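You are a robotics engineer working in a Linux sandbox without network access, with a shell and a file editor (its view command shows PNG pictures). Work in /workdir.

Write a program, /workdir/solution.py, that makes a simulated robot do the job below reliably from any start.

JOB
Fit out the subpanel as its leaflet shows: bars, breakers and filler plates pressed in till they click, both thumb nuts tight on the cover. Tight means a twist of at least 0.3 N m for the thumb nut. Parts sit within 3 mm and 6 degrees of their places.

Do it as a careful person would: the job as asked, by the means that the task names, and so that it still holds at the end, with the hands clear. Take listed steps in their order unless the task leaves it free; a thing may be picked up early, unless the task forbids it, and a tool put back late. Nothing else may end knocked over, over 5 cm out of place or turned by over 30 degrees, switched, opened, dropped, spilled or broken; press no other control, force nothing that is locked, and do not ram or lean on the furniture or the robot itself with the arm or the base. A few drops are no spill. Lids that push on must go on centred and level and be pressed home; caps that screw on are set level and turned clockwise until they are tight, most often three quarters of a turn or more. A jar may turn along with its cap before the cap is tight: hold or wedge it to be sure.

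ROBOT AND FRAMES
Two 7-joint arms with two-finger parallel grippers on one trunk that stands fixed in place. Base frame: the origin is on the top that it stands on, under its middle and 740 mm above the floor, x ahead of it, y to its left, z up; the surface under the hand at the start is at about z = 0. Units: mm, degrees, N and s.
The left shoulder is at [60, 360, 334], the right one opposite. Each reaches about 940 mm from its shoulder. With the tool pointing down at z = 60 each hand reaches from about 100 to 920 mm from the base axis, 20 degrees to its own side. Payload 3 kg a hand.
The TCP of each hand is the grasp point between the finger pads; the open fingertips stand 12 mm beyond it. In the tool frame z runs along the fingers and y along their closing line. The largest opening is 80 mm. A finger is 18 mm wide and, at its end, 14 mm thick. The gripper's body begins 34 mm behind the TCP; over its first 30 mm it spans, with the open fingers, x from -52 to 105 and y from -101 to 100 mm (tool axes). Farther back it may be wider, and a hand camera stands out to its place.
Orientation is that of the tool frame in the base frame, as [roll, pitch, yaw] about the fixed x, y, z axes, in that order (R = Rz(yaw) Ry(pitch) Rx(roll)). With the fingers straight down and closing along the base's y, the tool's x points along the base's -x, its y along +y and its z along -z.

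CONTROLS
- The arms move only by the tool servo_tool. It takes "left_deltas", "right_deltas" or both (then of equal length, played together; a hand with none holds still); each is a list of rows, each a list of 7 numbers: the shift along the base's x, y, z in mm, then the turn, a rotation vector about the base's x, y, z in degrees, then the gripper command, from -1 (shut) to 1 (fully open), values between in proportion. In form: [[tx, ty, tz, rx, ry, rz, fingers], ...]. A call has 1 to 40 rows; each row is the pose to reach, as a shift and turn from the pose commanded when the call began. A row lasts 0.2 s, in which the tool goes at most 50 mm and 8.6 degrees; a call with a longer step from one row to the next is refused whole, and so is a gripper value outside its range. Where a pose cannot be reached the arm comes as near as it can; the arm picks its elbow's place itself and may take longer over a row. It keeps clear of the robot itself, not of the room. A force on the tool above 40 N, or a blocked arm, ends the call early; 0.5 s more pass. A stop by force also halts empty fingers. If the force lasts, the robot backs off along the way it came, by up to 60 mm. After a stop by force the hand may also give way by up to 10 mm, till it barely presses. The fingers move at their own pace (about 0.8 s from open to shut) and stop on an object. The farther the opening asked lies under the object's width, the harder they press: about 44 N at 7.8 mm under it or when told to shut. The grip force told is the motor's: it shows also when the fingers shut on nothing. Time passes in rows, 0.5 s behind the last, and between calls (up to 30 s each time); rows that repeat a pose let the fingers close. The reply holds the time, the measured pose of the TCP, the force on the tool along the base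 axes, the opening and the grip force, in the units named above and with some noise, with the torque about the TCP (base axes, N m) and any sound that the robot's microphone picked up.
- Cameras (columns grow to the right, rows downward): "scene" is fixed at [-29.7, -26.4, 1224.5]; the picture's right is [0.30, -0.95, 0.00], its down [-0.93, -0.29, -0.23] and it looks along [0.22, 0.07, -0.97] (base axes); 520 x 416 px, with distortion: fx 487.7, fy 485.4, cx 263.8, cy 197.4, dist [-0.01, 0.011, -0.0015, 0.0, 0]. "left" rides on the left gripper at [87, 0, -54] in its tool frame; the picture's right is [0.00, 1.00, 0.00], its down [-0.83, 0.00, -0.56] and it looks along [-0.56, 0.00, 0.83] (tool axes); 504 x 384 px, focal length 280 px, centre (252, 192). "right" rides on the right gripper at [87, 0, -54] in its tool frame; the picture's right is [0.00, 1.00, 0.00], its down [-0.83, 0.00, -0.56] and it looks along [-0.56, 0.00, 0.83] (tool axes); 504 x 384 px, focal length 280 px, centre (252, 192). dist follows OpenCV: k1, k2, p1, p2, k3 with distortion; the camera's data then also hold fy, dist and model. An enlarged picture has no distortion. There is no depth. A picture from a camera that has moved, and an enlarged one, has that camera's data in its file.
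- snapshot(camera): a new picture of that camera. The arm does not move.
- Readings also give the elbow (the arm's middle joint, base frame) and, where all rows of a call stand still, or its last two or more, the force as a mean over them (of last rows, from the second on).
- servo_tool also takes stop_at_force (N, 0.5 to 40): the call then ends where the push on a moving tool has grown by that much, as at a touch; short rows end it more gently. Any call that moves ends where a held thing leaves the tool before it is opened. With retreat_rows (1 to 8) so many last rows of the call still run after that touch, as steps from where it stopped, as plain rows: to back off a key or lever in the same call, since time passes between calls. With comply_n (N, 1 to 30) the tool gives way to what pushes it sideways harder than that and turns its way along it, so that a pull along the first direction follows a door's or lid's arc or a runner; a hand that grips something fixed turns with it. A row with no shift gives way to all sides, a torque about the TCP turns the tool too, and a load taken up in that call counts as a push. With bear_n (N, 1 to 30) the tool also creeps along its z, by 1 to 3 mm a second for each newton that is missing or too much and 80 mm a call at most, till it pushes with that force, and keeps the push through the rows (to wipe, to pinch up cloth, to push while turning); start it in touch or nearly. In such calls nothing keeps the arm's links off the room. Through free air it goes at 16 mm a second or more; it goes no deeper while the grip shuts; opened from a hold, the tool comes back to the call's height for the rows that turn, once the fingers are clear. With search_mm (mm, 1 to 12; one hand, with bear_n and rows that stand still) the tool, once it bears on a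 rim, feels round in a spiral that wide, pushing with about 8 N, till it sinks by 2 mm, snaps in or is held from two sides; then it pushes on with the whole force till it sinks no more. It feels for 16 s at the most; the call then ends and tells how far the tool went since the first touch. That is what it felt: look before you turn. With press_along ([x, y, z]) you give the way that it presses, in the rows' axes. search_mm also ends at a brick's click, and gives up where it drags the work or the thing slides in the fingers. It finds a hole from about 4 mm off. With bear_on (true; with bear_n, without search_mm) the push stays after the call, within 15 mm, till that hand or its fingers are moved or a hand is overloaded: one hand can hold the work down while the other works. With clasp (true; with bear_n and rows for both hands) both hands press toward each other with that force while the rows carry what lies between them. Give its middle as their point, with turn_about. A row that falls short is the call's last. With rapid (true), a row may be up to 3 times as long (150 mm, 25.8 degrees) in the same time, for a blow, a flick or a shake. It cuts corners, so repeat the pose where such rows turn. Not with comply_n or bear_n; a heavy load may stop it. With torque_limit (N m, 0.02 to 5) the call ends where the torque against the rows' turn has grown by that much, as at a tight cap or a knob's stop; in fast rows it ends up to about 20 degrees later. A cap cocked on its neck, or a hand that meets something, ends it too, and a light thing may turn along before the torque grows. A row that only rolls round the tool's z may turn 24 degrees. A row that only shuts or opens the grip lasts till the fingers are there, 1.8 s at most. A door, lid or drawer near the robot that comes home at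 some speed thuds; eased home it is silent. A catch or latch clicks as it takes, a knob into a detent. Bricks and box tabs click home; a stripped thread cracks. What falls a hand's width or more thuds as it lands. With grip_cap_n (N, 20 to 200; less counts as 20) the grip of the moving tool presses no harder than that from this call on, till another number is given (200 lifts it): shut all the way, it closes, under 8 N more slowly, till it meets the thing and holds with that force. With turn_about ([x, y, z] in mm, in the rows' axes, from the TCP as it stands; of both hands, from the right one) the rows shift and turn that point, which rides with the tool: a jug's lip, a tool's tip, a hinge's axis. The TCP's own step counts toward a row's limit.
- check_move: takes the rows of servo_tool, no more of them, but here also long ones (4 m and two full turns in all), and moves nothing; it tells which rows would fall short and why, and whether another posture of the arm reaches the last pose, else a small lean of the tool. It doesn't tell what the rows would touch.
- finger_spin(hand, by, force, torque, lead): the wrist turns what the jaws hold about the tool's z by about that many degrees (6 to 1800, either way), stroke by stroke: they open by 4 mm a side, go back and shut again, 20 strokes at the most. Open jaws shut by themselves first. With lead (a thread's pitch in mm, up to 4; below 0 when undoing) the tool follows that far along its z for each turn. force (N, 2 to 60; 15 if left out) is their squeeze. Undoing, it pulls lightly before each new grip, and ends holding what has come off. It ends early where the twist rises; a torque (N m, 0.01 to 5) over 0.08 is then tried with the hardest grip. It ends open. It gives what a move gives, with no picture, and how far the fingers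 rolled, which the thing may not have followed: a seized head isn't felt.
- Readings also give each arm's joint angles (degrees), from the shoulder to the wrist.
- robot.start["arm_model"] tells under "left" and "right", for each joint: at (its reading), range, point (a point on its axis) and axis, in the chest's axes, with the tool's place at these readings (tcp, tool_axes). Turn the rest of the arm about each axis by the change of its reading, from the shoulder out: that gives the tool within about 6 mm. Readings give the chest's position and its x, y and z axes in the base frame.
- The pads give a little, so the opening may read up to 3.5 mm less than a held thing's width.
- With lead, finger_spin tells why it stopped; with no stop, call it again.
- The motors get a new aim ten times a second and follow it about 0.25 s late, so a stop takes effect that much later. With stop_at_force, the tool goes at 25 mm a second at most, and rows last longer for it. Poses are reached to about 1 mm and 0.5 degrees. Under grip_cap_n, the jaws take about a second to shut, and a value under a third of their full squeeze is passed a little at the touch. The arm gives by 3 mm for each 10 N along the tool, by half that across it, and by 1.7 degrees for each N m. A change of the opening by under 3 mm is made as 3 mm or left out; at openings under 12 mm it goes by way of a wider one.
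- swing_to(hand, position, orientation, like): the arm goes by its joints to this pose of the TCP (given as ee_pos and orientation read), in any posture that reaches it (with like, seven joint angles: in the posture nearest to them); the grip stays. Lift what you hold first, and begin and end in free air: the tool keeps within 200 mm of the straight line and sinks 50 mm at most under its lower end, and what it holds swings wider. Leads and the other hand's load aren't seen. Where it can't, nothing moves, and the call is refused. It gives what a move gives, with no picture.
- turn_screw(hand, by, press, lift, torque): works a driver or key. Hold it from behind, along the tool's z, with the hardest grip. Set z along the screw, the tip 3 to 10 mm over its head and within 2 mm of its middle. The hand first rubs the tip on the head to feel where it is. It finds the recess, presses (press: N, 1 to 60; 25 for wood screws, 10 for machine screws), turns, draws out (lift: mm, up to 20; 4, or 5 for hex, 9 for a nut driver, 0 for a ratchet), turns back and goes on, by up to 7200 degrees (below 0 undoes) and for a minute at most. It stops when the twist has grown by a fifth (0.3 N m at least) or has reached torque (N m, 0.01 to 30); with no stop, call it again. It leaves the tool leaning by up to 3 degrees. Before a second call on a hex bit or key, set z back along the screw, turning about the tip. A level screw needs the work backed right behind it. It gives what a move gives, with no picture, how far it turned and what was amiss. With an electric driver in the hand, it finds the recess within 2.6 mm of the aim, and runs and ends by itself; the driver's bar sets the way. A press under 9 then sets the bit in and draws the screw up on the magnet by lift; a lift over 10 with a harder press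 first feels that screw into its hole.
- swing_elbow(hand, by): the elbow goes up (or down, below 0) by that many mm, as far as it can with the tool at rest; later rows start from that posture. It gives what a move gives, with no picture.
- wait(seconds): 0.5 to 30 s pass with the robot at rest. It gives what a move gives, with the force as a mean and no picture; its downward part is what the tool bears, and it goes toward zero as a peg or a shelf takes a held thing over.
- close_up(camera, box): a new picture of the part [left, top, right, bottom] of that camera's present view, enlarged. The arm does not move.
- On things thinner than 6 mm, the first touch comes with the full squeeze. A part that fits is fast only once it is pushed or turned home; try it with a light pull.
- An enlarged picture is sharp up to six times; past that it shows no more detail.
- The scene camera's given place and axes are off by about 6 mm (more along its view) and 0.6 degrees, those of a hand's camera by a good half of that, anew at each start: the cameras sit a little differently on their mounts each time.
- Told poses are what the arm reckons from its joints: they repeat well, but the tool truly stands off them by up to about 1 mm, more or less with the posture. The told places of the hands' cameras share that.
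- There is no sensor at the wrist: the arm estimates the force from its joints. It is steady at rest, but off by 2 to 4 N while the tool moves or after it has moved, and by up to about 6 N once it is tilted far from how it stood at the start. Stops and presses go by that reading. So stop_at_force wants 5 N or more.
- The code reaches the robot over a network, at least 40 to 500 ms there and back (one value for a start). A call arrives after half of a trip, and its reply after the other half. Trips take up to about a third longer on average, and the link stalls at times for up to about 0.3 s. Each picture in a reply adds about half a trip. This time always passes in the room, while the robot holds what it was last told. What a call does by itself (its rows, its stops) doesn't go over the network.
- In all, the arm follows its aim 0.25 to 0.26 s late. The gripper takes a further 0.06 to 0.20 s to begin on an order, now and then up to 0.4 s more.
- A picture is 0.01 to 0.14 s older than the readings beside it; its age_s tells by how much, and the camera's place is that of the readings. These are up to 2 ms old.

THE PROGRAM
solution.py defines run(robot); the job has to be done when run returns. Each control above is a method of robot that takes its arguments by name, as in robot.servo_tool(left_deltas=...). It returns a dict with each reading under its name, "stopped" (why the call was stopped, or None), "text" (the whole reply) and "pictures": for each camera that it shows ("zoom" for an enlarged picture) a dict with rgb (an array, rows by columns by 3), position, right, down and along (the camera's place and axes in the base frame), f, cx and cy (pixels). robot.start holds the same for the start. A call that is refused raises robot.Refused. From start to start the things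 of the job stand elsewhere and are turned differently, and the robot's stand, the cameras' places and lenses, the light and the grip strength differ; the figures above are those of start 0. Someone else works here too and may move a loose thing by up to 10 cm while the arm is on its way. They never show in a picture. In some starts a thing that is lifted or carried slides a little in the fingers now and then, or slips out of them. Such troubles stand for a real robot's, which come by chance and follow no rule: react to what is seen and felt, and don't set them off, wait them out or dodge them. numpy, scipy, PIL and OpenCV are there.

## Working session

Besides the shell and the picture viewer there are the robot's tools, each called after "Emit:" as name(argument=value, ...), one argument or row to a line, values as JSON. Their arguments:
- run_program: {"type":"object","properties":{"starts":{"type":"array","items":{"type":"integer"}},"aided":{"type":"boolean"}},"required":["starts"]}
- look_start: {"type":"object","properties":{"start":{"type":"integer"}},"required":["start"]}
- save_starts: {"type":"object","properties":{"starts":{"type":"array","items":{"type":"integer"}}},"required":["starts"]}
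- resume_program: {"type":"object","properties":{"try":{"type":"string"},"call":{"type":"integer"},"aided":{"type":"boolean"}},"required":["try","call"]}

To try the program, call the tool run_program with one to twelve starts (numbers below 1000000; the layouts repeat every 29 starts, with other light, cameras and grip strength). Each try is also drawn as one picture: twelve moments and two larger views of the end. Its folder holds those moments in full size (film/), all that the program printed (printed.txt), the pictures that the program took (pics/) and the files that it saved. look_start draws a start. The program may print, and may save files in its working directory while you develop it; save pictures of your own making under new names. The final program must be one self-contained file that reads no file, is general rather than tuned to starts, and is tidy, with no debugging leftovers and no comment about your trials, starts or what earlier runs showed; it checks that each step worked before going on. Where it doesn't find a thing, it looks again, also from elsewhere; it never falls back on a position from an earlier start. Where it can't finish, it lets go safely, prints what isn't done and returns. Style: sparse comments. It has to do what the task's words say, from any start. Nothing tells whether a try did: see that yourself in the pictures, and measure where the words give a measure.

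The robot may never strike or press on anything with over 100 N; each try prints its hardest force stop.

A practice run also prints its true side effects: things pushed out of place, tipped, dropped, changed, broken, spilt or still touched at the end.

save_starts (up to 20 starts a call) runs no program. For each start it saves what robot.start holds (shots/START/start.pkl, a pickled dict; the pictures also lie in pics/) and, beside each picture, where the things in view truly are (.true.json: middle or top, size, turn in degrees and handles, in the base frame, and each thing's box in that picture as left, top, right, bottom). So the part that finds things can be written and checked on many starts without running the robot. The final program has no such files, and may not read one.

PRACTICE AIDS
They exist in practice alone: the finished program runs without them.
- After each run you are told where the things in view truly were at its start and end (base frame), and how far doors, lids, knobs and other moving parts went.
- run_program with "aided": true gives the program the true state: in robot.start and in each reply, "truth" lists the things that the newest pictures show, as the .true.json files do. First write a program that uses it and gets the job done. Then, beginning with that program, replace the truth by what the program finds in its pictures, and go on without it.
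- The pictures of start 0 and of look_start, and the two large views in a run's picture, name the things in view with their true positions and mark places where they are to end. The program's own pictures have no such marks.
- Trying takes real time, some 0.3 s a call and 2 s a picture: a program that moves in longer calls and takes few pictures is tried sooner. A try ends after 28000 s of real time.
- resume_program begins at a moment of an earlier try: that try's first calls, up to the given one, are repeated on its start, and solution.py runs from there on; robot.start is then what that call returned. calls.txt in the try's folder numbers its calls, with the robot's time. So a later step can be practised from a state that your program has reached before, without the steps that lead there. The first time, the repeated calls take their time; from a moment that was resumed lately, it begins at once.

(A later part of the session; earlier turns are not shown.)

Emit:
run_program(
  starts=[173,174,175,176,177,178,179,180,181,182,183,184],
  aided=true,
)

```text
start 173: the program ran to its end; ended at 1824 s after 915 calls; force stops 0; side effects: none; picture: runs/051_start173/film.png
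truly, at the start (base frame, mm): subpanel cover middle [328.0, 577.0, 25.0], turned -104.0 degrees; white neutral bar middle [489.0, 216.0, 7.0], turned 30.0 degrees; green ground bar middle [477.0, 36.0, 7.0], turned -125.0 degrees; white main breaker middle [202.0, -82.0, 25.0], turned -145.0 degrees; blue breaker middle [363.0, 5.0, 35.0], turned 109.0 degrees; blue breaker middle [221.0, -264.0, 12.0], turned -82.0 degrees; yellow breaker middle [497.0, -80.0, 12.0], turned -35.0 degrees; red breaker middle [488.0, -173.0, 12.0], turned -97.0 degrees; blue breaker middle [315.0, -150.0, 12.0], turned 135.0 degrees; filler plate middle [322.0, -54.0, 11.0], turned 71.0 degrees; filler plate middle [445.0, -267.0, 11.0], turned 4.0 degrees; thumb nut middle [490.0, 138.0, 9.0], turned 144.0 degrees; thumb nut middle [489.0, 292.0, 9.0], turned 92.0 degrees; subpanel leaflet middle [664.0, 240.0, 133.0], turned -90.0 degrees; cover rest middle [357.0, 516.0, 9.0], turned -89.0 degrees
truly, at the end (base frame, mm): subpanel cover middle [325.0, 199.0, 75.0], turned -90.0 degrees; white neutral bar middle [273.0, 266.0, 42.0], turned 90.0 degrees; green ground bar middle [273.0, 134.0, 42.0], turned 90.0 degrees; white main breaker middle [353.0, 302.0, 51.0], turned -90.0 degrees; red breaker middle [353.0, 162.0, 51.0], turned -90.0 degrees; blue breaker middle [353.0, 238.0, 51.0], turned -90.0 degrees; blue breaker middle [353.0, 136.0, 51.0], turned -90.0 degrees; yellow breaker middle [353.0, 187.0, 51.0], turned -90.0 degrees; red breaker middle [353.0, 264.0, 51.0], turned -90.0 degrees; blue breaker middle [353.0, 213.0, 51.0], turned -90.0 degrees; filler plate middle [353.0, 110.0, 69.0], turned 90.0 degrees; filler plate middle [353.0, 84.0, 69.0],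 turned 90.0 degrees; thumb nut middle [305.0, 351.0, 74.0], turned -174.0 degrees; thumb nut middle [305.0, 49.0, 74.0], turned -141.0 degrees
The subpanel is fitted out.

start 174: the program ran to its end; ended at 1551 s after 783 calls; force stops 1, the hardest at 42 N; side effects: none; picture: runs/051_start174/film.png
truly, at the start (base frame, mm): subpanel cover middle [277.0, 601.0, 22.0], turned -58.0 degrees; white neutral bar middle [461.0, -9.0, 7.0], turned 71.0 degrees; green ground bar middle [247.0, -35.0, 7.0], turned 33.0 degrees; white main breaker middle [454.0, -308.0, 25.0], turned 40.0 degrees; red breaker middle [111.0, 35.0, 12.0], turned -62.0 degrees; blue breaker middle [145.0, 169.0, 35.0], turned 157.0 degrees; blue breaker middle [316.0, -134.0, 12.0], turned 99.0 degrees; yellow breaker middle [564.0, 4.0, 12.0], turned 96.0 degrees; red breaker middle [565.0, -130.0, 12.0], turned -36.0 degrees; blue breaker middle [122.0, -76.0, 12.0], turned -119.0 degrees; filler plate middle [458.0, -213.0, 11.0], turned 49.0 degrees; filler plate middle [271.0, -222.0, 11.0], turned -73.0 degrees; thumb nut middle [216.0, 134.0, 9.0], turned -91.0 degrees; thumb nut middle [460.0, 166.0, 9.0], turned 9.0 degrees; subpanel leaflet middle [652.0, 275.0, 133.0], turned -91.0 degrees; cover rest middle [310.0, 520.0, 9.0], turned -70.0 degrees
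truly, at the end (base frame, mm): subpanel cover middle [324.0, 200.0, 75.0], turned -90.0 degrees; white neutral bar middle [273.0, 266.0, 42.0], turned 90.0 degrees; green ground bar middle [273.0, 134.0, 42.0], turned 90.0 degrees; white main breaker middle [353.0, 302.0, 51.0], turned -90.0 degrees; red breaker middle [353.0, 162.0, 51.0], turned -90.0 degrees; blue breaker middle [353.0, 238.0, 51.0], turned -90.0 degrees; blue breaker middle [353.0, 213.0, 51.0], turned -90.0 degrees; yellow breaker middle [353.0, 187.0, 51.0], turned -90.0 degrees; red breaker middle [353.0, 263.0, 51.0], turned -90.0 degrees; blue breaker middle [353.0, 136.0, 51.0], turned -90.0 degrees; filler plate middle [458.0, -213.0, 11.0], turned 49.0 degrees; filler plate middle [271.0, -222.0, 11.0], turned -73.0 degrees; thumb nut middle [216.0, 134.0, 9.0], turned -91.0 degrees; thumb nut middle [305.0, 351.0, 74.0], turned -178.0 degrees
Not done: no way to get hold of the thumb nut, so these are not fitted: thumb nut, filler plate, filler plate.

start 175: the program ran to its end; ended at 2353 s after 1095 calls; force stops 0; side effects: none; picture: runs/051_start175/film.png
truly, at the start (base frame, mm): subpanel cover middle [304.0, 595.0, 24.0], turned 59.0 degrees; white neutral bar middle [528.0, 253.0, 7.0], turned -84.0 degrees; green ground bar middle [447.0, 96.0, 12.0], turned -94.0 degrees; white main breaker middle [171.0, 88.0, 25.0], turned 139.0 degrees; red breaker middle [537.0, 22.0, 12.0], turned 54.0 degrees; blue breaker middle [236.0, -222.0, 12.0], turned -112.0 degrees; blue breaker middle [493.0, -225.0, 12.0], turned 176.0 degrees; yellow breaker middle [329.0, -76.0, 12.0], turned 150.0 degrees; red breaker middle [612.0, -107.0, 12.0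], turned -33.0 degrees; blue breaker middle [283.0, -331.0, 12.0], turned -99.0 degrees; filler plate middle [431.0, -52.0, 11.0], turned 62.0 degrees; thumb nut middle [474.0, 328.0, 9.0], turned -140.0 degrees; thumb nut middle [453.0, 267.0, 9.0], turned 137.0 degrees; cover rest middle [308.0, 513.0, 9.0], turned -100.0 degrees; subpanel leaflet middle [670.0, 220.0, 133.0], turned -90.0 degrees
truly, at the end (base frame, mm): subpanel cover middle [326.0, 199.0, 75.0], turned -90.0 degrees; white neutral bar middle [273.0, 266.0, 42.0], turned -90.0 degrees; green ground bar middle [273.0, 134.0, 42.0], turned 90.0 degrees; white main breaker middle [353.0, 302.0, 51.0], turned -90.0 degrees; red breaker middle [353.0, 162.0, 51.0], turned -90.0 degrees; blue breaker middle [353.0, 213.0, 51.0], turned -90.0 degrees; blue breaker middle [353.0, 238.0, 51.0], turned -90.0 degrees; yellow breaker middle [353.0, 187.0, 51.0], turned -90.0 degrees; red breaker middle [353.0, 264.0, 51.0], turned -90.0 degrees; blue breaker middle [353.0, 137.0, 51.0], turned -90.0 degrees; filler plate middle [354.0, 110.0, 69.0], turned 89.0 degrees; filler plate middle [354.0, 84.0, 69.0], turned -90.0 degrees; thumb nut middle [305.0, 351.0, 74.0], turned 96.0 degrees; thumb nut middle [305.0, 49.0, 74.0], turned 129.0 degrees
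The subpanel is fitted out.

start 176: the program ran to its end; ended at 2213 s after 998 calls; force stops 1, the hardest at 41 N; side effects: none; picture: runs/051_start176/film.png
truly, at the start (base frame, mm): subpanel cover middle [251.0, 452.0, 26.0], turned 104.0 degrees; white neutral bar middle [441.0, 200.0, 7.0], turned 84.0 degrees; green ground bar middle [505.0, -6.0, 7.0], turned 53.0 degrees; white main breaker middle [220.0, -207.0, 25.0], turned -163.0 degrees; red breaker middle [154.0, 72.0, 12.0], turned 97.0 degrees; blue breaker middle [544.0, -185.0, 12.0], turned -152.0 degrees; blue breaker middle [241.0, -349.0, 12.0], turned 37.0 degrees; yellow breaker middle [427.0, -111.0, 12.0], turned -150.0 degrees; red breaker middle [469.0, -310.0, 12.0], turned -169.0 degrees; blue breaker middle [410.0, -198.0, 12.0], turned 153.0 degrees; filler plate middle [317.0, -147.0, 11.0], turned 62.0 degrees; filler plate middle [409.0, -391.0, 11.0], turned 109.0 degrees; thumb nut middle [496.0, 202.0, 9.0], turned 154.0 degrees; thumb nut middle [464.0, 92.0, 9.0], turned -122.0 degrees; subpanel leaflet middle [671.0, 108.0, 133.0], turned -90.0 degrees; cover rest middle [297.0, 396.0, 9.0], turned -84.0 degrees
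truly, at the end (base frame, mm): subpanel cover middle [325.0, 99.0, 75.0], turned -90.0 degrees; white neutral bar middle [273.0, 166.0, 42.0], turned -90.0 degrees; white main breaker middle [353.0, 202.0, 51.0], turned -90.0 degrees; red breaker middle [353.0, 62.0, 51.0], turned -90.0 degrees; blue breaker middle [353.0, 113.0, 51.0], turned -90.0 degrees; blue breaker middle [353.0, 138.0, 51.0], turned -90.0 degrees; yellow breaker middle [353.0, 87.0, 51.0], turned -90.0 degrees; red breaker middle [353.0, 164.0, 51.0], turned -90.0 degrees; blue breaker middle [353.0, 37.0, 51.0], turned -90.0 degrees; filler plate middle [353.0, -16.0, 69.0], turned 90.0 degrees; filler plate middle [353.0, 10.0, 69.0], turned -90.0 degrees; thumb nut middle [305.0, 251.0, 74.0], turned 69.0 degrees; thumb nut middle [305.0, -51.0, 74.0], turned -97.0 degrees
The subpanel is fitted out.

start 177: the program ran to its end; ended at 2305 s after 1161 calls; force stops 0; side effects: none; picture: runs/051_start177/film.png
truly, at the start (base frame, mm): subpanel cover middle [304.0, 543.0, 31.0], turned 170.0 degrees; white neutral bar middle [452.0, 200.0, 7.0], turned 94.0 degrees; green ground bar middle [502.0, -4.0, 7.0], turned 108.0 degrees; white main breaker middle [642.0, 25.0, 25.0], turned 12.0 degrees; red breaker middle [244.0, -226.0, 12.0], turned 11.0 degrees; blue breaker middle [364.0, -98.0, 12.0], turned -118.0 degrees; blue breaker middle [134.0, 24.0, 12.0], turned -141.0 degrees; yellow breaker middle [365.0, -3.0, 12.0], turned 126.0 degrees; red breaker middle [346.0, -213.0, 12.0], turned 116.0 degrees; blue breaker middle [263.0, -355.0, 12.0], turned -134.0 degrees; filler plate middle [131.0, 215.0, 11.0], turned 36.0 degrees; filler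 plate middle [573.0, -223.0, 11.0], turned -27.0 degrees; thumb nut middle [472.0, 372.0, 9.0], turned -177.0 degrees; thumb nut middle [441.0, 305.0, 9.0], turned 35.0 degrees; subpanel leaflet middle [618.0, 308.0, 133.0], turned -89.0 degrees; cover rest middle [334.0, 505.0, 9.0], turned -87.0 degrees
truly, at the end (base frame, mm): subpanel cover middle [325.0, 199.0, 75.0], turned -90.0 degrees; white neutral bar middle [273.0, 266.0, 42.0], turned 90.0 degrees; white main breaker middle [353.0, 302.0, 51.0], turned -90.0 degrees; red breaker middle [353.0, 162.0, 51.0], turned -90.0 degrees; blue breaker middle [353.0, 238.0, 51.0], turned -90.0 degrees; blue breaker middle [353.0, 213.0, 51.0], turned -90.0 degrees; yellow breaker middle [353.0, 187.0, 51.0], turned -90.0 degrees; red breaker middle [353.0, 264.0, 51.0], turned -90.0 degrees; blue breaker middle [353.0, 137.0, 51.0], turned -90.0 degrees; filler plate middle [354.0, 85.0, 69.0], turned 90.0 degrees; filler plate middle [354.0, 110.0, 69.0], turned 90.0 degrees; thumb nut middle [305.0, 351.0, 74.0], turned 64.0 degrees; thumb nut middle [305.0, 49.0, 74.0], turned 157.0 degrees
The subpanel is fitted out.

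start 178: the program ran to its end; ended at 2412 s after 1014 calls; force stops 0; side effects: none; picture: runs/051_start178/film.png
truly, at the start (base frame, mm): subpanel cover middle [416.0, 434.0, 27.0], turned 168.0 degrees; white neutral bar middle [518.0, 28.0, 12.0], turned -82.0 degrees; green ground bar middle [450.0, -84.0, 12.0], turned -100.0 degrees; white main breaker middle [291.0, -327.0, 25.0], turned -42.0 degrees; red breaker middle [129.0, -96.0, 12.0], turned 129.0 degrees; blue breaker middle [652.0, -248.0, 12.0], turned 42.0 degrees; blue breaker middle [540.0, -208.0, 12.0], turned -44.0 degrees; yellow breaker middle [466.0, -374.0, 12.0], turned 40.0 degrees; red breaker middle [447.0, -181.0, 12.0], turned 112.0 degrees; blue breaker middle [271.0, -532.0, 12.0], turned -172.0 degrees; filler plate middle [367.0, -228.0, 11.0], turned 14.0 degrees; filler plate middle [83.0, -189.0, 11.0], turned -6.0 degrees; thumb nut middle [442.0, 56.0, 9.0], turned -144.0 degrees; thumb nut middle [451.0, 190.0, 9.0], turned 29.0 degrees; subpanel leaflet middle [664.0, 40.0, 133.0], turned -90.0 degrees; manifold leaflet middle [886.0, 30.0, 133.0], turned 90.0 degrees
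truly, at the end (base frame, mm): subpanel cover middle [325.0, -1.0, 75.0], turned -90.0 degrees; green ground bar middle [273.0, -66.0, 42.0], turned -90.0 degrees; white main breaker middle [353.0, 102.0, 51.0], turned -90.0 degrees; red breaker middle [353.0, -38.0, 51.0], turned -90.0 degrees; blue breaker middle [353.0, 13.0, 51.0], turned -90.0 degrees; blue breaker middle [353.0, 38.0, 51.0], turned -90.0 degrees; yellow breaker middle [353.0, -13.0, 51.0], turned -90.0 degrees; red breaker middle [353.0, 63.0, 51.0], turned -90.0 degrees; blue breaker middle [353.0, -64.0, 51.0], turned -90.0 degrees; filler plate middle [353.0, -90.0, 69.0], turned 90.0 degrees; filler plate middle [353.0, -116.0, 69.0], turned -90.0 degrees; thumb nut middle [305.0, -151.0, 74.0], turned -121.0 degrees; thumb nut middle [305.0, 151.0, 74.0], turned 29.0 degrees
The subpanel is fitted out.

start 179: the program ran to its end; ended at 2052 s after 996 calls; force stops 2, the hardest at 46 N; side effects: none; picture: runs/051_start179/film.png
truly, at the start (base frame, mm): subpanel cover middle [393.0, 627.0, 24.0], turned -105.0 degrees; white neutral bar middle [441.0, 271.0, 8.0], turned -73.0 degrees; green ground bar middle [501.0, 35.0, 7.0], turned -174.0 degrees; white main breaker middle [605.0, -58.0, 25.0], turned -44.0 degrees; red breaker middle [178.0, -209.0, 12.0], turned -82.0 degrees; blue breaker middle [358.0, -128.0, 12.0], turned -83.0 degrees; blue breaker middle [319.0, 8.0, 35.0], turned 102.0 degrees; yellow breaker middle [461.0, -263.0, 12.0], turned -173.0 degrees; red breaker middle [268.0, -324.0, 12.0], turned 53.0 degrees; blue breaker middle [468.0, -94.0, 12.0], turned 83.0 degrees; thumb nut middle [471.0, 148.0, 9.0], turned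 161.0 degrees; thumb nut middle [503.0, 309.0, 9.0], turned 60.0 degrees; subpanel leaflet middle [659.0, 289.0, 133.0], turned -90.0 degrees; cover rest middle [389.0, 525.0, 9.0], turned -104.0 degrees; manifold leaflet middle [886.0, 230.0, 133.0], turned 90.0 degrees
truly, at the end (base frame, mm): subpanel cover middle [324.0, 199.0, 75.0], turned -90.0 degrees; white neutral bar middle [273.0, 266.0, 42.0], turned 90.0 degrees; green ground bar middle [273.0, 134.0, 42.0], turned -90.0 degrees; white main breaker middle [353.0, 302.0, 51.0], turned -91.0 degrees; red breaker middle [353.0, 162.0, 51.0], turned -90.0 degrees; blue breaker middle [353.0, 213.0, 51.0], turned -90.0 degrees; blue breaker middle [353.0, 238.0, 51.0], turned -90.0 degrees; yellow breaker middle [353.0, 187.0, 51.0], turned -90.0 degrees; red breaker middle [353.0, 264.0, 51.0], turned -90.0 degrees; blue breaker middle [353.0, 137.0, 51.0], turned -90.0 degrees; filler plate middle [353.0, 110.0, 69.0], turned 91.0 degrees; filler plate middle [353.0, 84.0, 69.0], turned 90.0 degrees; thumb nut middle [305.0, 49.0, 74.0], turned 124.0 degrees; thumb nut middle [305.0, 351.0, 74.0], turned -94.0 degrees
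The subpanel is fitted out.

start 180: the program ran to its end; ended at 2286 s after 1345 calls; force stops 0; side effects: none; picture: runs/051_start180/film.png
truly, at the start (base frame, mm): subpanel cover middle [393.0, 634.0, 30.0], turned 179.0 degrees; white neutral bar middle [474.0, 271.0, 7.0], turned 137.0 degrees; green ground bar middle [490.0, 134.0, 7.0], turned -177.0 degrees; white main breaker middle [97.0, 126.0, 25.0], turned -172.0 degrees; red breaker middle [423.0, -51.0, 12.0], turned -106.0 degrees; blue breaker middle [564.0, -47.0, 12.0], turned 47.0 degrees; blue breaker middle [625.0, -175.0, 12.0], turned 179.0 degrees; yellow breaker middle [478.0, -159.0, 12.0], turned -79.0 degrees; blue breaker middle [489.0, -255.0, 12.0], turned 109.0 degrees; filler plate middle [249.0, -180.0, 11.0], turned 15.0 degrees; thumb nut middle [433.0, 81.0, 9.0], turned 80.0 degrees; thumb nut middle [504.0, 357.0, 9.0], turned -28.0 degrees; subpanel leaflet middle [664.0, 240.0, 133.0], turned -90.0 degrees; cover rest middle [399.0, 541.0, 9.0], turned -96.0 degrees; manifold leaflet middle [886.0, 230.0, 133.0], turned 90.0 degrees
truly, at the end (base frame, mm): subpanel cover middle [393.0, 634.0, 30.0], turned 179.0 degrees; white neutral bar middle [273.0, 266.0, 42.0], turned -90.0 degrees; green ground bar middle [273.0, 134.0, 42.0], turned 90.0 degrees; white main breaker middle [353.0, 302.0, 51.0], turned -90.0 degrees; red breaker middle [353.0, 162.0, 51.0], turned -90.0 degrees; blue breaker middle [564.0, -47.0, 12.0], turned 47.0 degrees; blue breaker middle [353.0, 213.0, 51.0], turned -90.0 degrees; yellow breaker middle [353.0, 187.0, 51.0], turned -90.0 degrees; red breaker middle [353.0, 264.0, 51.0], turned -90.0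 degrees; blue breaker middle [353.0, 238.0, 51.0], turned -90.0 degrees; thumb nut middle [433.0, 81.0, 9.0], turned 80.0 degrees; thumb nut middle [504.0, 357.0, 9.0], turned -28.0 degrees; cover rest middle [399.0, 541.0, 9.0], turned -96.0 degrees
Not done: no blue breaker was found, so these are not fitted: blue breaker, cover, thumb nut, thumb nut, filler plate, filler plate.

start 181: the program ran to its end; ended at 2244 s after 968 calls; force stops 0; side effects: none; picture: runs/051_start181/film.png
truly, at the start (base frame, mm): subpanel cover middle [261.0, 619.0, 30.0], turned -170.0 degrees; white neutral bar middle [506.0, 265.0, 7.0], turned -119.0 degrees; green ground bar middle [558.0, -111.0, 7.0], turned -40.0 degrees; white main breaker middle [486.0, 104.0, 25.0], turned 103.0 degrees; blue breaker middle [396.0, -133.0, 12.0], turned -157.0 degrees; blue breaker middle [246.0, -238.0, 12.0], turned -174.0 degrees; yellow breaker middle [355.0, -331.0, 12.0], turned 119.0 degrees; red breaker middle [558.0, -215.0, 12.0], turned -46.0 degrees; blue breaker middle [224.0, -117.0, 12.0], turned -131.0 degrees; filler plate middle [327.0, -37.0, 11.0], turned 166.0 degrees; filler plate middle [454.0, -14.0, 11.0], turned -6.0 degrees; thumb nut middle [438.0, 220.0, 9.0], turned -47.0 degrees; thumb nut middle [344.0, 408.0, 9.0], turned -169.0 degrees; subpanel leaflet middle [666.0, 263.0, 133.0], turned -88.0 degrees; cover rest middle [282.0, 529.0, 9.0], turned -92.0 degrees; manifold leaflet middle [886.0, 230.0, 133.0], turned 90.0 degrees
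truly, at the end (base frame, mm): subpanel cover middle [326.0, 199.0, 75.0], turned -90.0 degrees; white neutral bar middle [273.0, 266.0, 42.0], turned 90.0 degrees; green ground bar middle [273.0, 134.0, 42.0], turned -90.0 degrees; white main breaker middle [353.0, 302.0, 51.0], turned -90.0 degrees; red breaker middle [353.0, 162.0, 51.0], turned -90.0 degrees; blue breaker middle [353.0, 238.0, 51.0], turned -90.0 degrees; blue breaker middle [353.0, 136.0, 51.0], turned -90.0 degrees; yellow breaker middle [353.0, 187.0, 51.0], turned -90.0 degrees; red breaker middle [353.0, 264.0, 51.0], turned -90.0 degrees; blue breaker middle [353.0, 213.0, 51.0], turned -90.0 degrees; filler plate middle [353.0, 85.0, 69.0], turned -90.0 degrees; filler plate middle [353.0, 110.0, 69.0], turned 90.0 degrees; thumb nut middle [305.0, 49.0, 74.0], turned -25.0 degrees; thumb nut middle [305.0, 351.0, 74.0], turned 55.0 degrees
The subpanel is fitted out.

start 182: the program ran to its end; ended at 1871 s after 931 calls; force stops 0; side effects: none; picture: runs/051_start182/film.png
truly, at the start (base frame, mm): subpanel cover middle [285.0, 400.0, 26.0], turned 80.0 degrees; white neutral bar middle [482.0, 70.0, 7.0], turned -138.0 degrees; green ground bar middle [469.0, -19.0, 7.0], turned 155.0 degrees; white main breaker middle [643.0, -228.0, 25.0], turned -101.0 degrees; red breaker middle [238.0, -467.0, 12.0], turned -60.0 degrees; blue breaker middle [362.0, -299.0, 12.0], turned 77.0 degrees; blue breaker middle [506.0, -165.0, 12.0], turned -27.0 degrees; red breaker middle [520.0, -262.0, 35.0], turned -97.0 degrees; blue breaker middle [539.0, -375.0, 12.0], turned 99.0 degrees; filler plate middle [433.0, -400.0, 11.0], turned 11.0 degrees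; filler plate middle [206.0, -291.0, 11.0], turned 76.0 degrees; thumb nut middle [487.0, 147.0, 9.0], turned 110.0 degrees; thumb nut middle [515.0, -79.0, 9.0], turned 13.0 degrees; subpanel leaflet middle [662.0, 132.0, 133.0], turned -92.0 degrees; cover rest middle [371.0, 332.0, 9.0], turned -74.0 degrees; manifold leaflet middle [886.0, 30.0, 133.0], turned 90.0 degrees
truly, at the end (base frame, mm): subpanel cover middle [326.0, -1.0, 75.0], turned -90.0 degrees; white neutral bar middle [273.0, 66.0, 42.0], turned 90.0 degrees; white main breaker middle [353.0, 102.0, 51.0], turned -90.0 degrees; red breaker middle [353.0, -38.0, 51.0], turned -90.0 degrees; blue breaker middle [353.0, -64.0, 51.0], turned -90.0 degrees; blue breaker middle [353.0, 38.0, 51.0], turned -90.0 degrees; yellow breaker middle [353.0, -13.0, 51.0], turned -90.0 degrees; red breaker middle [353.0, 64.0, 51.0], turned -90.0 degrees; blue breaker middle [353.0, 13.0, 51.0], turned -90.0 degrees; filler plate middle [354.0, -90.0, 69.0], turned 90.0 degrees; filler plate middle [354.0, -116.0, 69.0], turned 90.0 degrees; thumb nut middle [305.0, 151.0, 74.0], turned -16.0 degrees; thumb nut middle [305.0, -151.0, 74.0], turned 61.0 degrees
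The subpanel is fitted out.

start 183: the program ran to its end; ended at 2179 s after 940 calls; force stops 0; side effects: none; picture: runs/051_start183/film.png
truly, at the start (base frame, mm): subpanel cover middle [343.0, 542.0, 31.0], turned -4.0 degrees; white neutral bar middle [502.0, 156.0, 7.0], turned 96.0 degrees; green ground bar middle [193.0, 253.0, 7.0], turned -103.0 degrees; white main breaker middle [101.0, -112.0, 25.0], turned -94.0 degrees; red breaker middle [561.0, -102.0, 12.0], turned -105.0 degrees; blue breaker middle [365.0, -331.0, 12.0], turned 99.0 degrees; yellow breaker middle [497.0, 42.0, 12.0], turned -72.0 degrees; red breaker middle [473.0, -270.0, 12.0], turned -58.0 degrees; blue breaker middle [213.0, -238.0, 12.0], turned 127.0 degrees; filler plate middle [391.0, -47.0, 11.0], turned 81.0 degrees; filler plate middle [351.0, -128.0, 11.0], turned 53.0 degrees; thumb nut middle [495.0, 261.0, 9.0], turned -148.0 degrees; thumb nut middle [441.0, 269.0, 9.0], turned 67.0 degrees; subpanel leaflet middle [673.0, 193.0, 133.0], turned -90.0 degrees; cover rest middle [364.0, 528.0, 9.0], turned -104.0 degrees; manifold leaflet middle [886.0, 230.0, 133.0], turned 90.0 degrees
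truly, at the end (base frame, mm): subpanel cover middle [325.0, 200.0, 75.0], turned -90.0 degrees; white neutral bar middle [273.0, 266.0, 42.0], turned 90.0 degrees; white main breaker middle [353.0, 302.0, 51.0], turned -90.0 degrees; red breaker middle [353.0, 264.0, 51.0], turned -90.0 degrees; blue breaker middle [353.0, 137.0, 51.0], turned -90.0 degrees; blue breaker middle [353.0, 213.0, 51.0], turned -90.0 degrees; yellow breaker middle [353.0, 187.0, 51.0], turned -90.0 degrees; red breaker middle [353.0, 162.0, 51.0], turned -90.0 degrees; blue breaker middle [353.0, 238.0, 51.0], turned -90.0 degrees; filler plate middle [353.0, 111.0, 69.0], turned 90.0 degrees; filler plate middle [353.0, 86.0, 69.0], turned 90.0 degrees; thumb nut middle [305.0, 351.0, 74.0], turned -92.0 degrees; thumb nut middle [305.0, 49.0, 74.0], turned 89.0 degrees
The subpanel is fitted out.

start 184: the program ran to its end; ended at 2215 s after 1053 calls; force stops 0; side effects: none; picture: runs/051_start184/film.png
truly, at the start (base frame, mm): subpanel cover middle [294.0, 409.0, 25.0], turned 106.0 degrees; white neutral bar middle [495.0, 93.0, 7.0], turned 86.0 degrees; green ground bar middle [303.0, -322.0, 7.0], turned -116.0 degrees; white main breaker middle [101.0, -215.0, 25.0], turned -13.0 degrees; red breaker middle [204.0, -345.0, 12.0], turned -73.0 degrees; blue breaker middle [162.0, -489.0, 12.0], turned -86.0 degrees; blue breaker middle [506.0, -205.0, 12.0], turned -89.0 degrees; yellow breaker middle [396.0, -374.0, 12.0], turned -154.0 degrees; red breaker middle [459.0, -491.0, 12.0], turned 129.0 degrees; blue breaker middle [616.0, -239.0, 12.0], turned 102.0 degrees; filler plate middle [180.0, -91.0, 11.0], turned -80.0 degrees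; filler plate middle [396.0, -266.0, 11.0], turned -139.0 degrees; thumb nut middle [437.0, 180.0, 9.0], turned -30.0 degrees; thumb nut middle [458.0, -53.0, 9.0], turned 178.0 degrees; subpanel leaflet middle [653.0, 77.0, 133.0], turned -84.0 degrees; manifold leaflet middle [886.0, 30.0, 133.0], turned 90.0 degrees
truly, at the end (base frame, mm): subpanel cover middle [325.0, -2.0, 75.0], turned -90.0 degrees; white main breaker middle [353.0, 102.0, 51.0], turned -90.0 degrees; red breaker middle [353.0, -38.0, 51.0], turned -90.0 degrees; blue breaker middle [353.0, 13.0, 51.0], turned -90.0 degrees; blue breaker middle [353.0, 38.0, 51.0], turned -90.0 degrees; yellow breaker middle [353.0, -13.0, 51.0], turned -90.0 degrees; red breaker middle [353.0, 64.0, 51.0], turned -90.0 degrees; blue breaker middle [353.0, -63.0, 51.0], turned -90.0 degrees; filler plate middle [353.0, -116.0, 69.0], turned -90.0 degrees; filler plate middle [353.0, -90.0, 69.0], turned -90.0 degrees; thumb nut middle [305.0, 151.0, 74.0], turned 32.0 degrees; thumb nut middle [305.0, -151.0, 74.0], turned -154.0 degrees
The subpanel is fitted out.
```

```bash
cd /workdir && cp -r src bak/run051 && W=700 ./sm.py '051_*'
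```

```text
051_start173 t=1824 ........ | WB151 phs | GB194 p.phs | MB261 pdpdps | RB337 pdps | BB382 pdps | BB434 pdps | YB480 pdps | RB525 pdpdps | BB599 pdpdps | C674 ps | TN702 ps | TN785 ps | FP862 ps | FP888 ps END cpu 268.9 calls 915 :: The subpanel is fitted out.
051_start174 t=1551 ........ | WB145 phs | GB188 phs | MB232 pdps | RB276 pdps | BB322 ps [42N@342] | BB344 pdps | YB389 pdpdps | RB463 pdpdps | BB531 pdp <569 was missed> .pdps | C628 ps | TN663 pdps | TN763 <763 no way to get hold of the thumb nut> <763 no way to get hold of the thumb nut> <763 no way to get hold of the thumb nut> <763 no way to get hold of the thumb nut> <763 no way to get hold of the thumb nut> <763 no way to get hold of the thumb nut> <763 no way to get hold o ... <763 no way to get hold of the thumb nut> <763 no way to get hold of the thumb nut> <763 no way to get hold of the thumb nut> <763 no way to get hold of the thumb nut> <763 no way to get hold of the thumb nut> END cpu 344.59 calls 776 :: Not done: no way to get hold of the thumb nut, so these are not fitted: thumb nut, filler plate, filler plate.
051_start175 t=2352 ........ 
    AUDIT BAD green bar [451.89  96.41   7.41] 4.91 102.0 0 0.52
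    | WB155 G <172 lies differently> p.phs | GB232 G <251 lies differently> Gp.p <289 lies differently> ps | MB315 pdpdps | RB390 pdpdps | BB459 pdps | BB505 pdpdps | YB579 pdpd <619 swing_to was refused: it found no way th> dps | RB653 pdpdps | BB724 pdpdps | C797 ps | TN821 pdps | TN919 pdps | FP1016 ps | FP1042 pdps END cpu 416.46 calls 1091 :: The subpanel is fitted out.
051_start176 t=2213 ........ | WB171 G [41N@182] Gphdps | GB262 phs | MB302 pdpdps | RB371 pdps | BB418 pdps | BB467 pdpdps | YB537 pdpdps | RB606 pdpdps | BB676 pdpdps | C749 ps | TN774 ps | TN847 pdps | FP945 ps | FP969 ps END cpu 352.81 calls 998 :: The subpanel is fitted out.
051_start177 t=2305 ........ | WB150 G <184 lies differently> phs | GB226 phs | MB270 p <279 was missed> .pdpdps | RB358 pdpdps | BB433 pdps | BB484 pdpdps | YB558 Gpdpdps | RB646 pd <659 the right arm did not get through: stopp> <659 slipped out of the fingers> .pdps | BB710 pdpdps | C778 ps | TN807 pdp <845 slipped out of the fingers> .pdps | TN946 p <963 slipped out of the fingers> .p <975 lies differently> phs | FP1067 ps | FP1092 Gpdps END cpu 378.66 calls 1157 :: The subpanel is fitted out.
051_start178 t=2412 ........ 
    AUDIT BAD green bar [454.2  -81.98   7.41] 4.66 102.0 0 0.54
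    | WB164 G <184 lies differently> p <188 lies differently> ps | GB213 G <217 lies differently> Gps | MB254 pdps | RB301 pdpdpdps | BB391 pdps | BB437 pdpdps | YB505 pdps | RB549 pdpdps | BB626 pdpdps | C695 ps | TN724 ps | TN803 pdps | FP910 pdps | FP957 pdps END cpu 360.85 calls 1012 :: The subpanel is fitted out.
051_start179 t=2052 ........ 
    AUDIT BAD white bar [440.79 270.33   7.41] 0.7 102.0 96 0.94
    | WB147 Gpd <194 lies differently> phs | GB234 phs [46N@277] | MB279 pdps | RB325 pdps | BB369 ps | BB392 pdps | YB444 pdps | RB492 pdpdps | BB565 pdpdps <626 the right arm did not get through: stopp> <626 slipped out of the fingers> .pdps | C679 ps | TN703 pdps | TN799 pdps | FP898 ps | FP925 pdp <966 slipped out of the fingers> .ps END cpu 336.44 calls 996 :: The subpanel is fitted out.
051_start180 t=2286 ................. 
    AUDIT MISSED ('blue breaker', (564.0, -47.0, 12.0))
    | WB211 phs | GB253 phs | MB296 pdpdps | RB366 pdps | BB416 p <427 was missed> .....pdps | BB516 pdpdps | YB588 pdps | RB632 pdps | BB683 ................. <793 no blue breaker was found> ................. <906 no blue breaker was found> ................. <1017 no blue breaker was found> ................. <1123 no blue breaker was found> ................. <1234 no blue breaker was fou ... was found> <1342 no blue breaker was found> <1342 no blue breaker was found> <1342 no blue breaker was found> <1342 no blue breaker was found> <1342 no blue breaker was found> <1342 no blue breaker was found> END cpu 614.75 calls 1345 :: Not done: no blue breaker was found, so these are not fitted: blue breaker, cover, thumb nut, thumb nut, fille
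051_start181 t=2244 ........ | WB154 p.phs | GB212 phs | MB257 pdps | RB312 pdps | BB356 pdps | BB407 pdpdps | YB482 pdps | RB529 pdpdps | BB596 pdpdps | C669 ps | TN697 pdps | TN795 pdps | FP898 ps | FP920 pdps END cpu 320.05 calls 968 :: The subpanel is fitted out.
051_start182 t=1871 ........ | WB166 p.phs | GB224 phs | MB270 pdps | RB315 ps | BB337 pdps | BB382 pdp <417 slipped out of the fingers> .ps | YB443 pdpdpdps | RB539 pdps | BB591 pdpdp <652 slipped out of the fingers> .ps | C679 ps | TN706 ps | TN775 ps | FP850 ps | FP876 pd <897 slipped out of the fingers> .ps END cpu 290.75 calls 931 :: The subpanel is fitted out.
051_start183 t=2179 ............ | WB168 p.phs | GB228 Gphs | MB290 pdpdpdps | RB389 pdps | BB434 pdps | BB481 pdps | YB525 pdps | RB577 pdps | BB622 pdpdps | C690 ps | TN717 ps | TN790 pdps | FP888 ps | FP910 ps END cpu 338.8 calls 940 :: The subpanel is fitted out.
051_start184 t=2215 ........ | WB166 G <197 lies differently> phdps | GB260 phs | MB301 pdpdps | RB375 pdpdps | BB444 pdps | BB489 pdps | YB535 pdpdps | RB604 pdpdpdps | BB703 pdpdps | C773 ps | TN801 ps | TN879 pdps | FP976 ps | FP1002 pdps END cpu 356.62 calls 1052 :: The subpanel is fitted out.
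```

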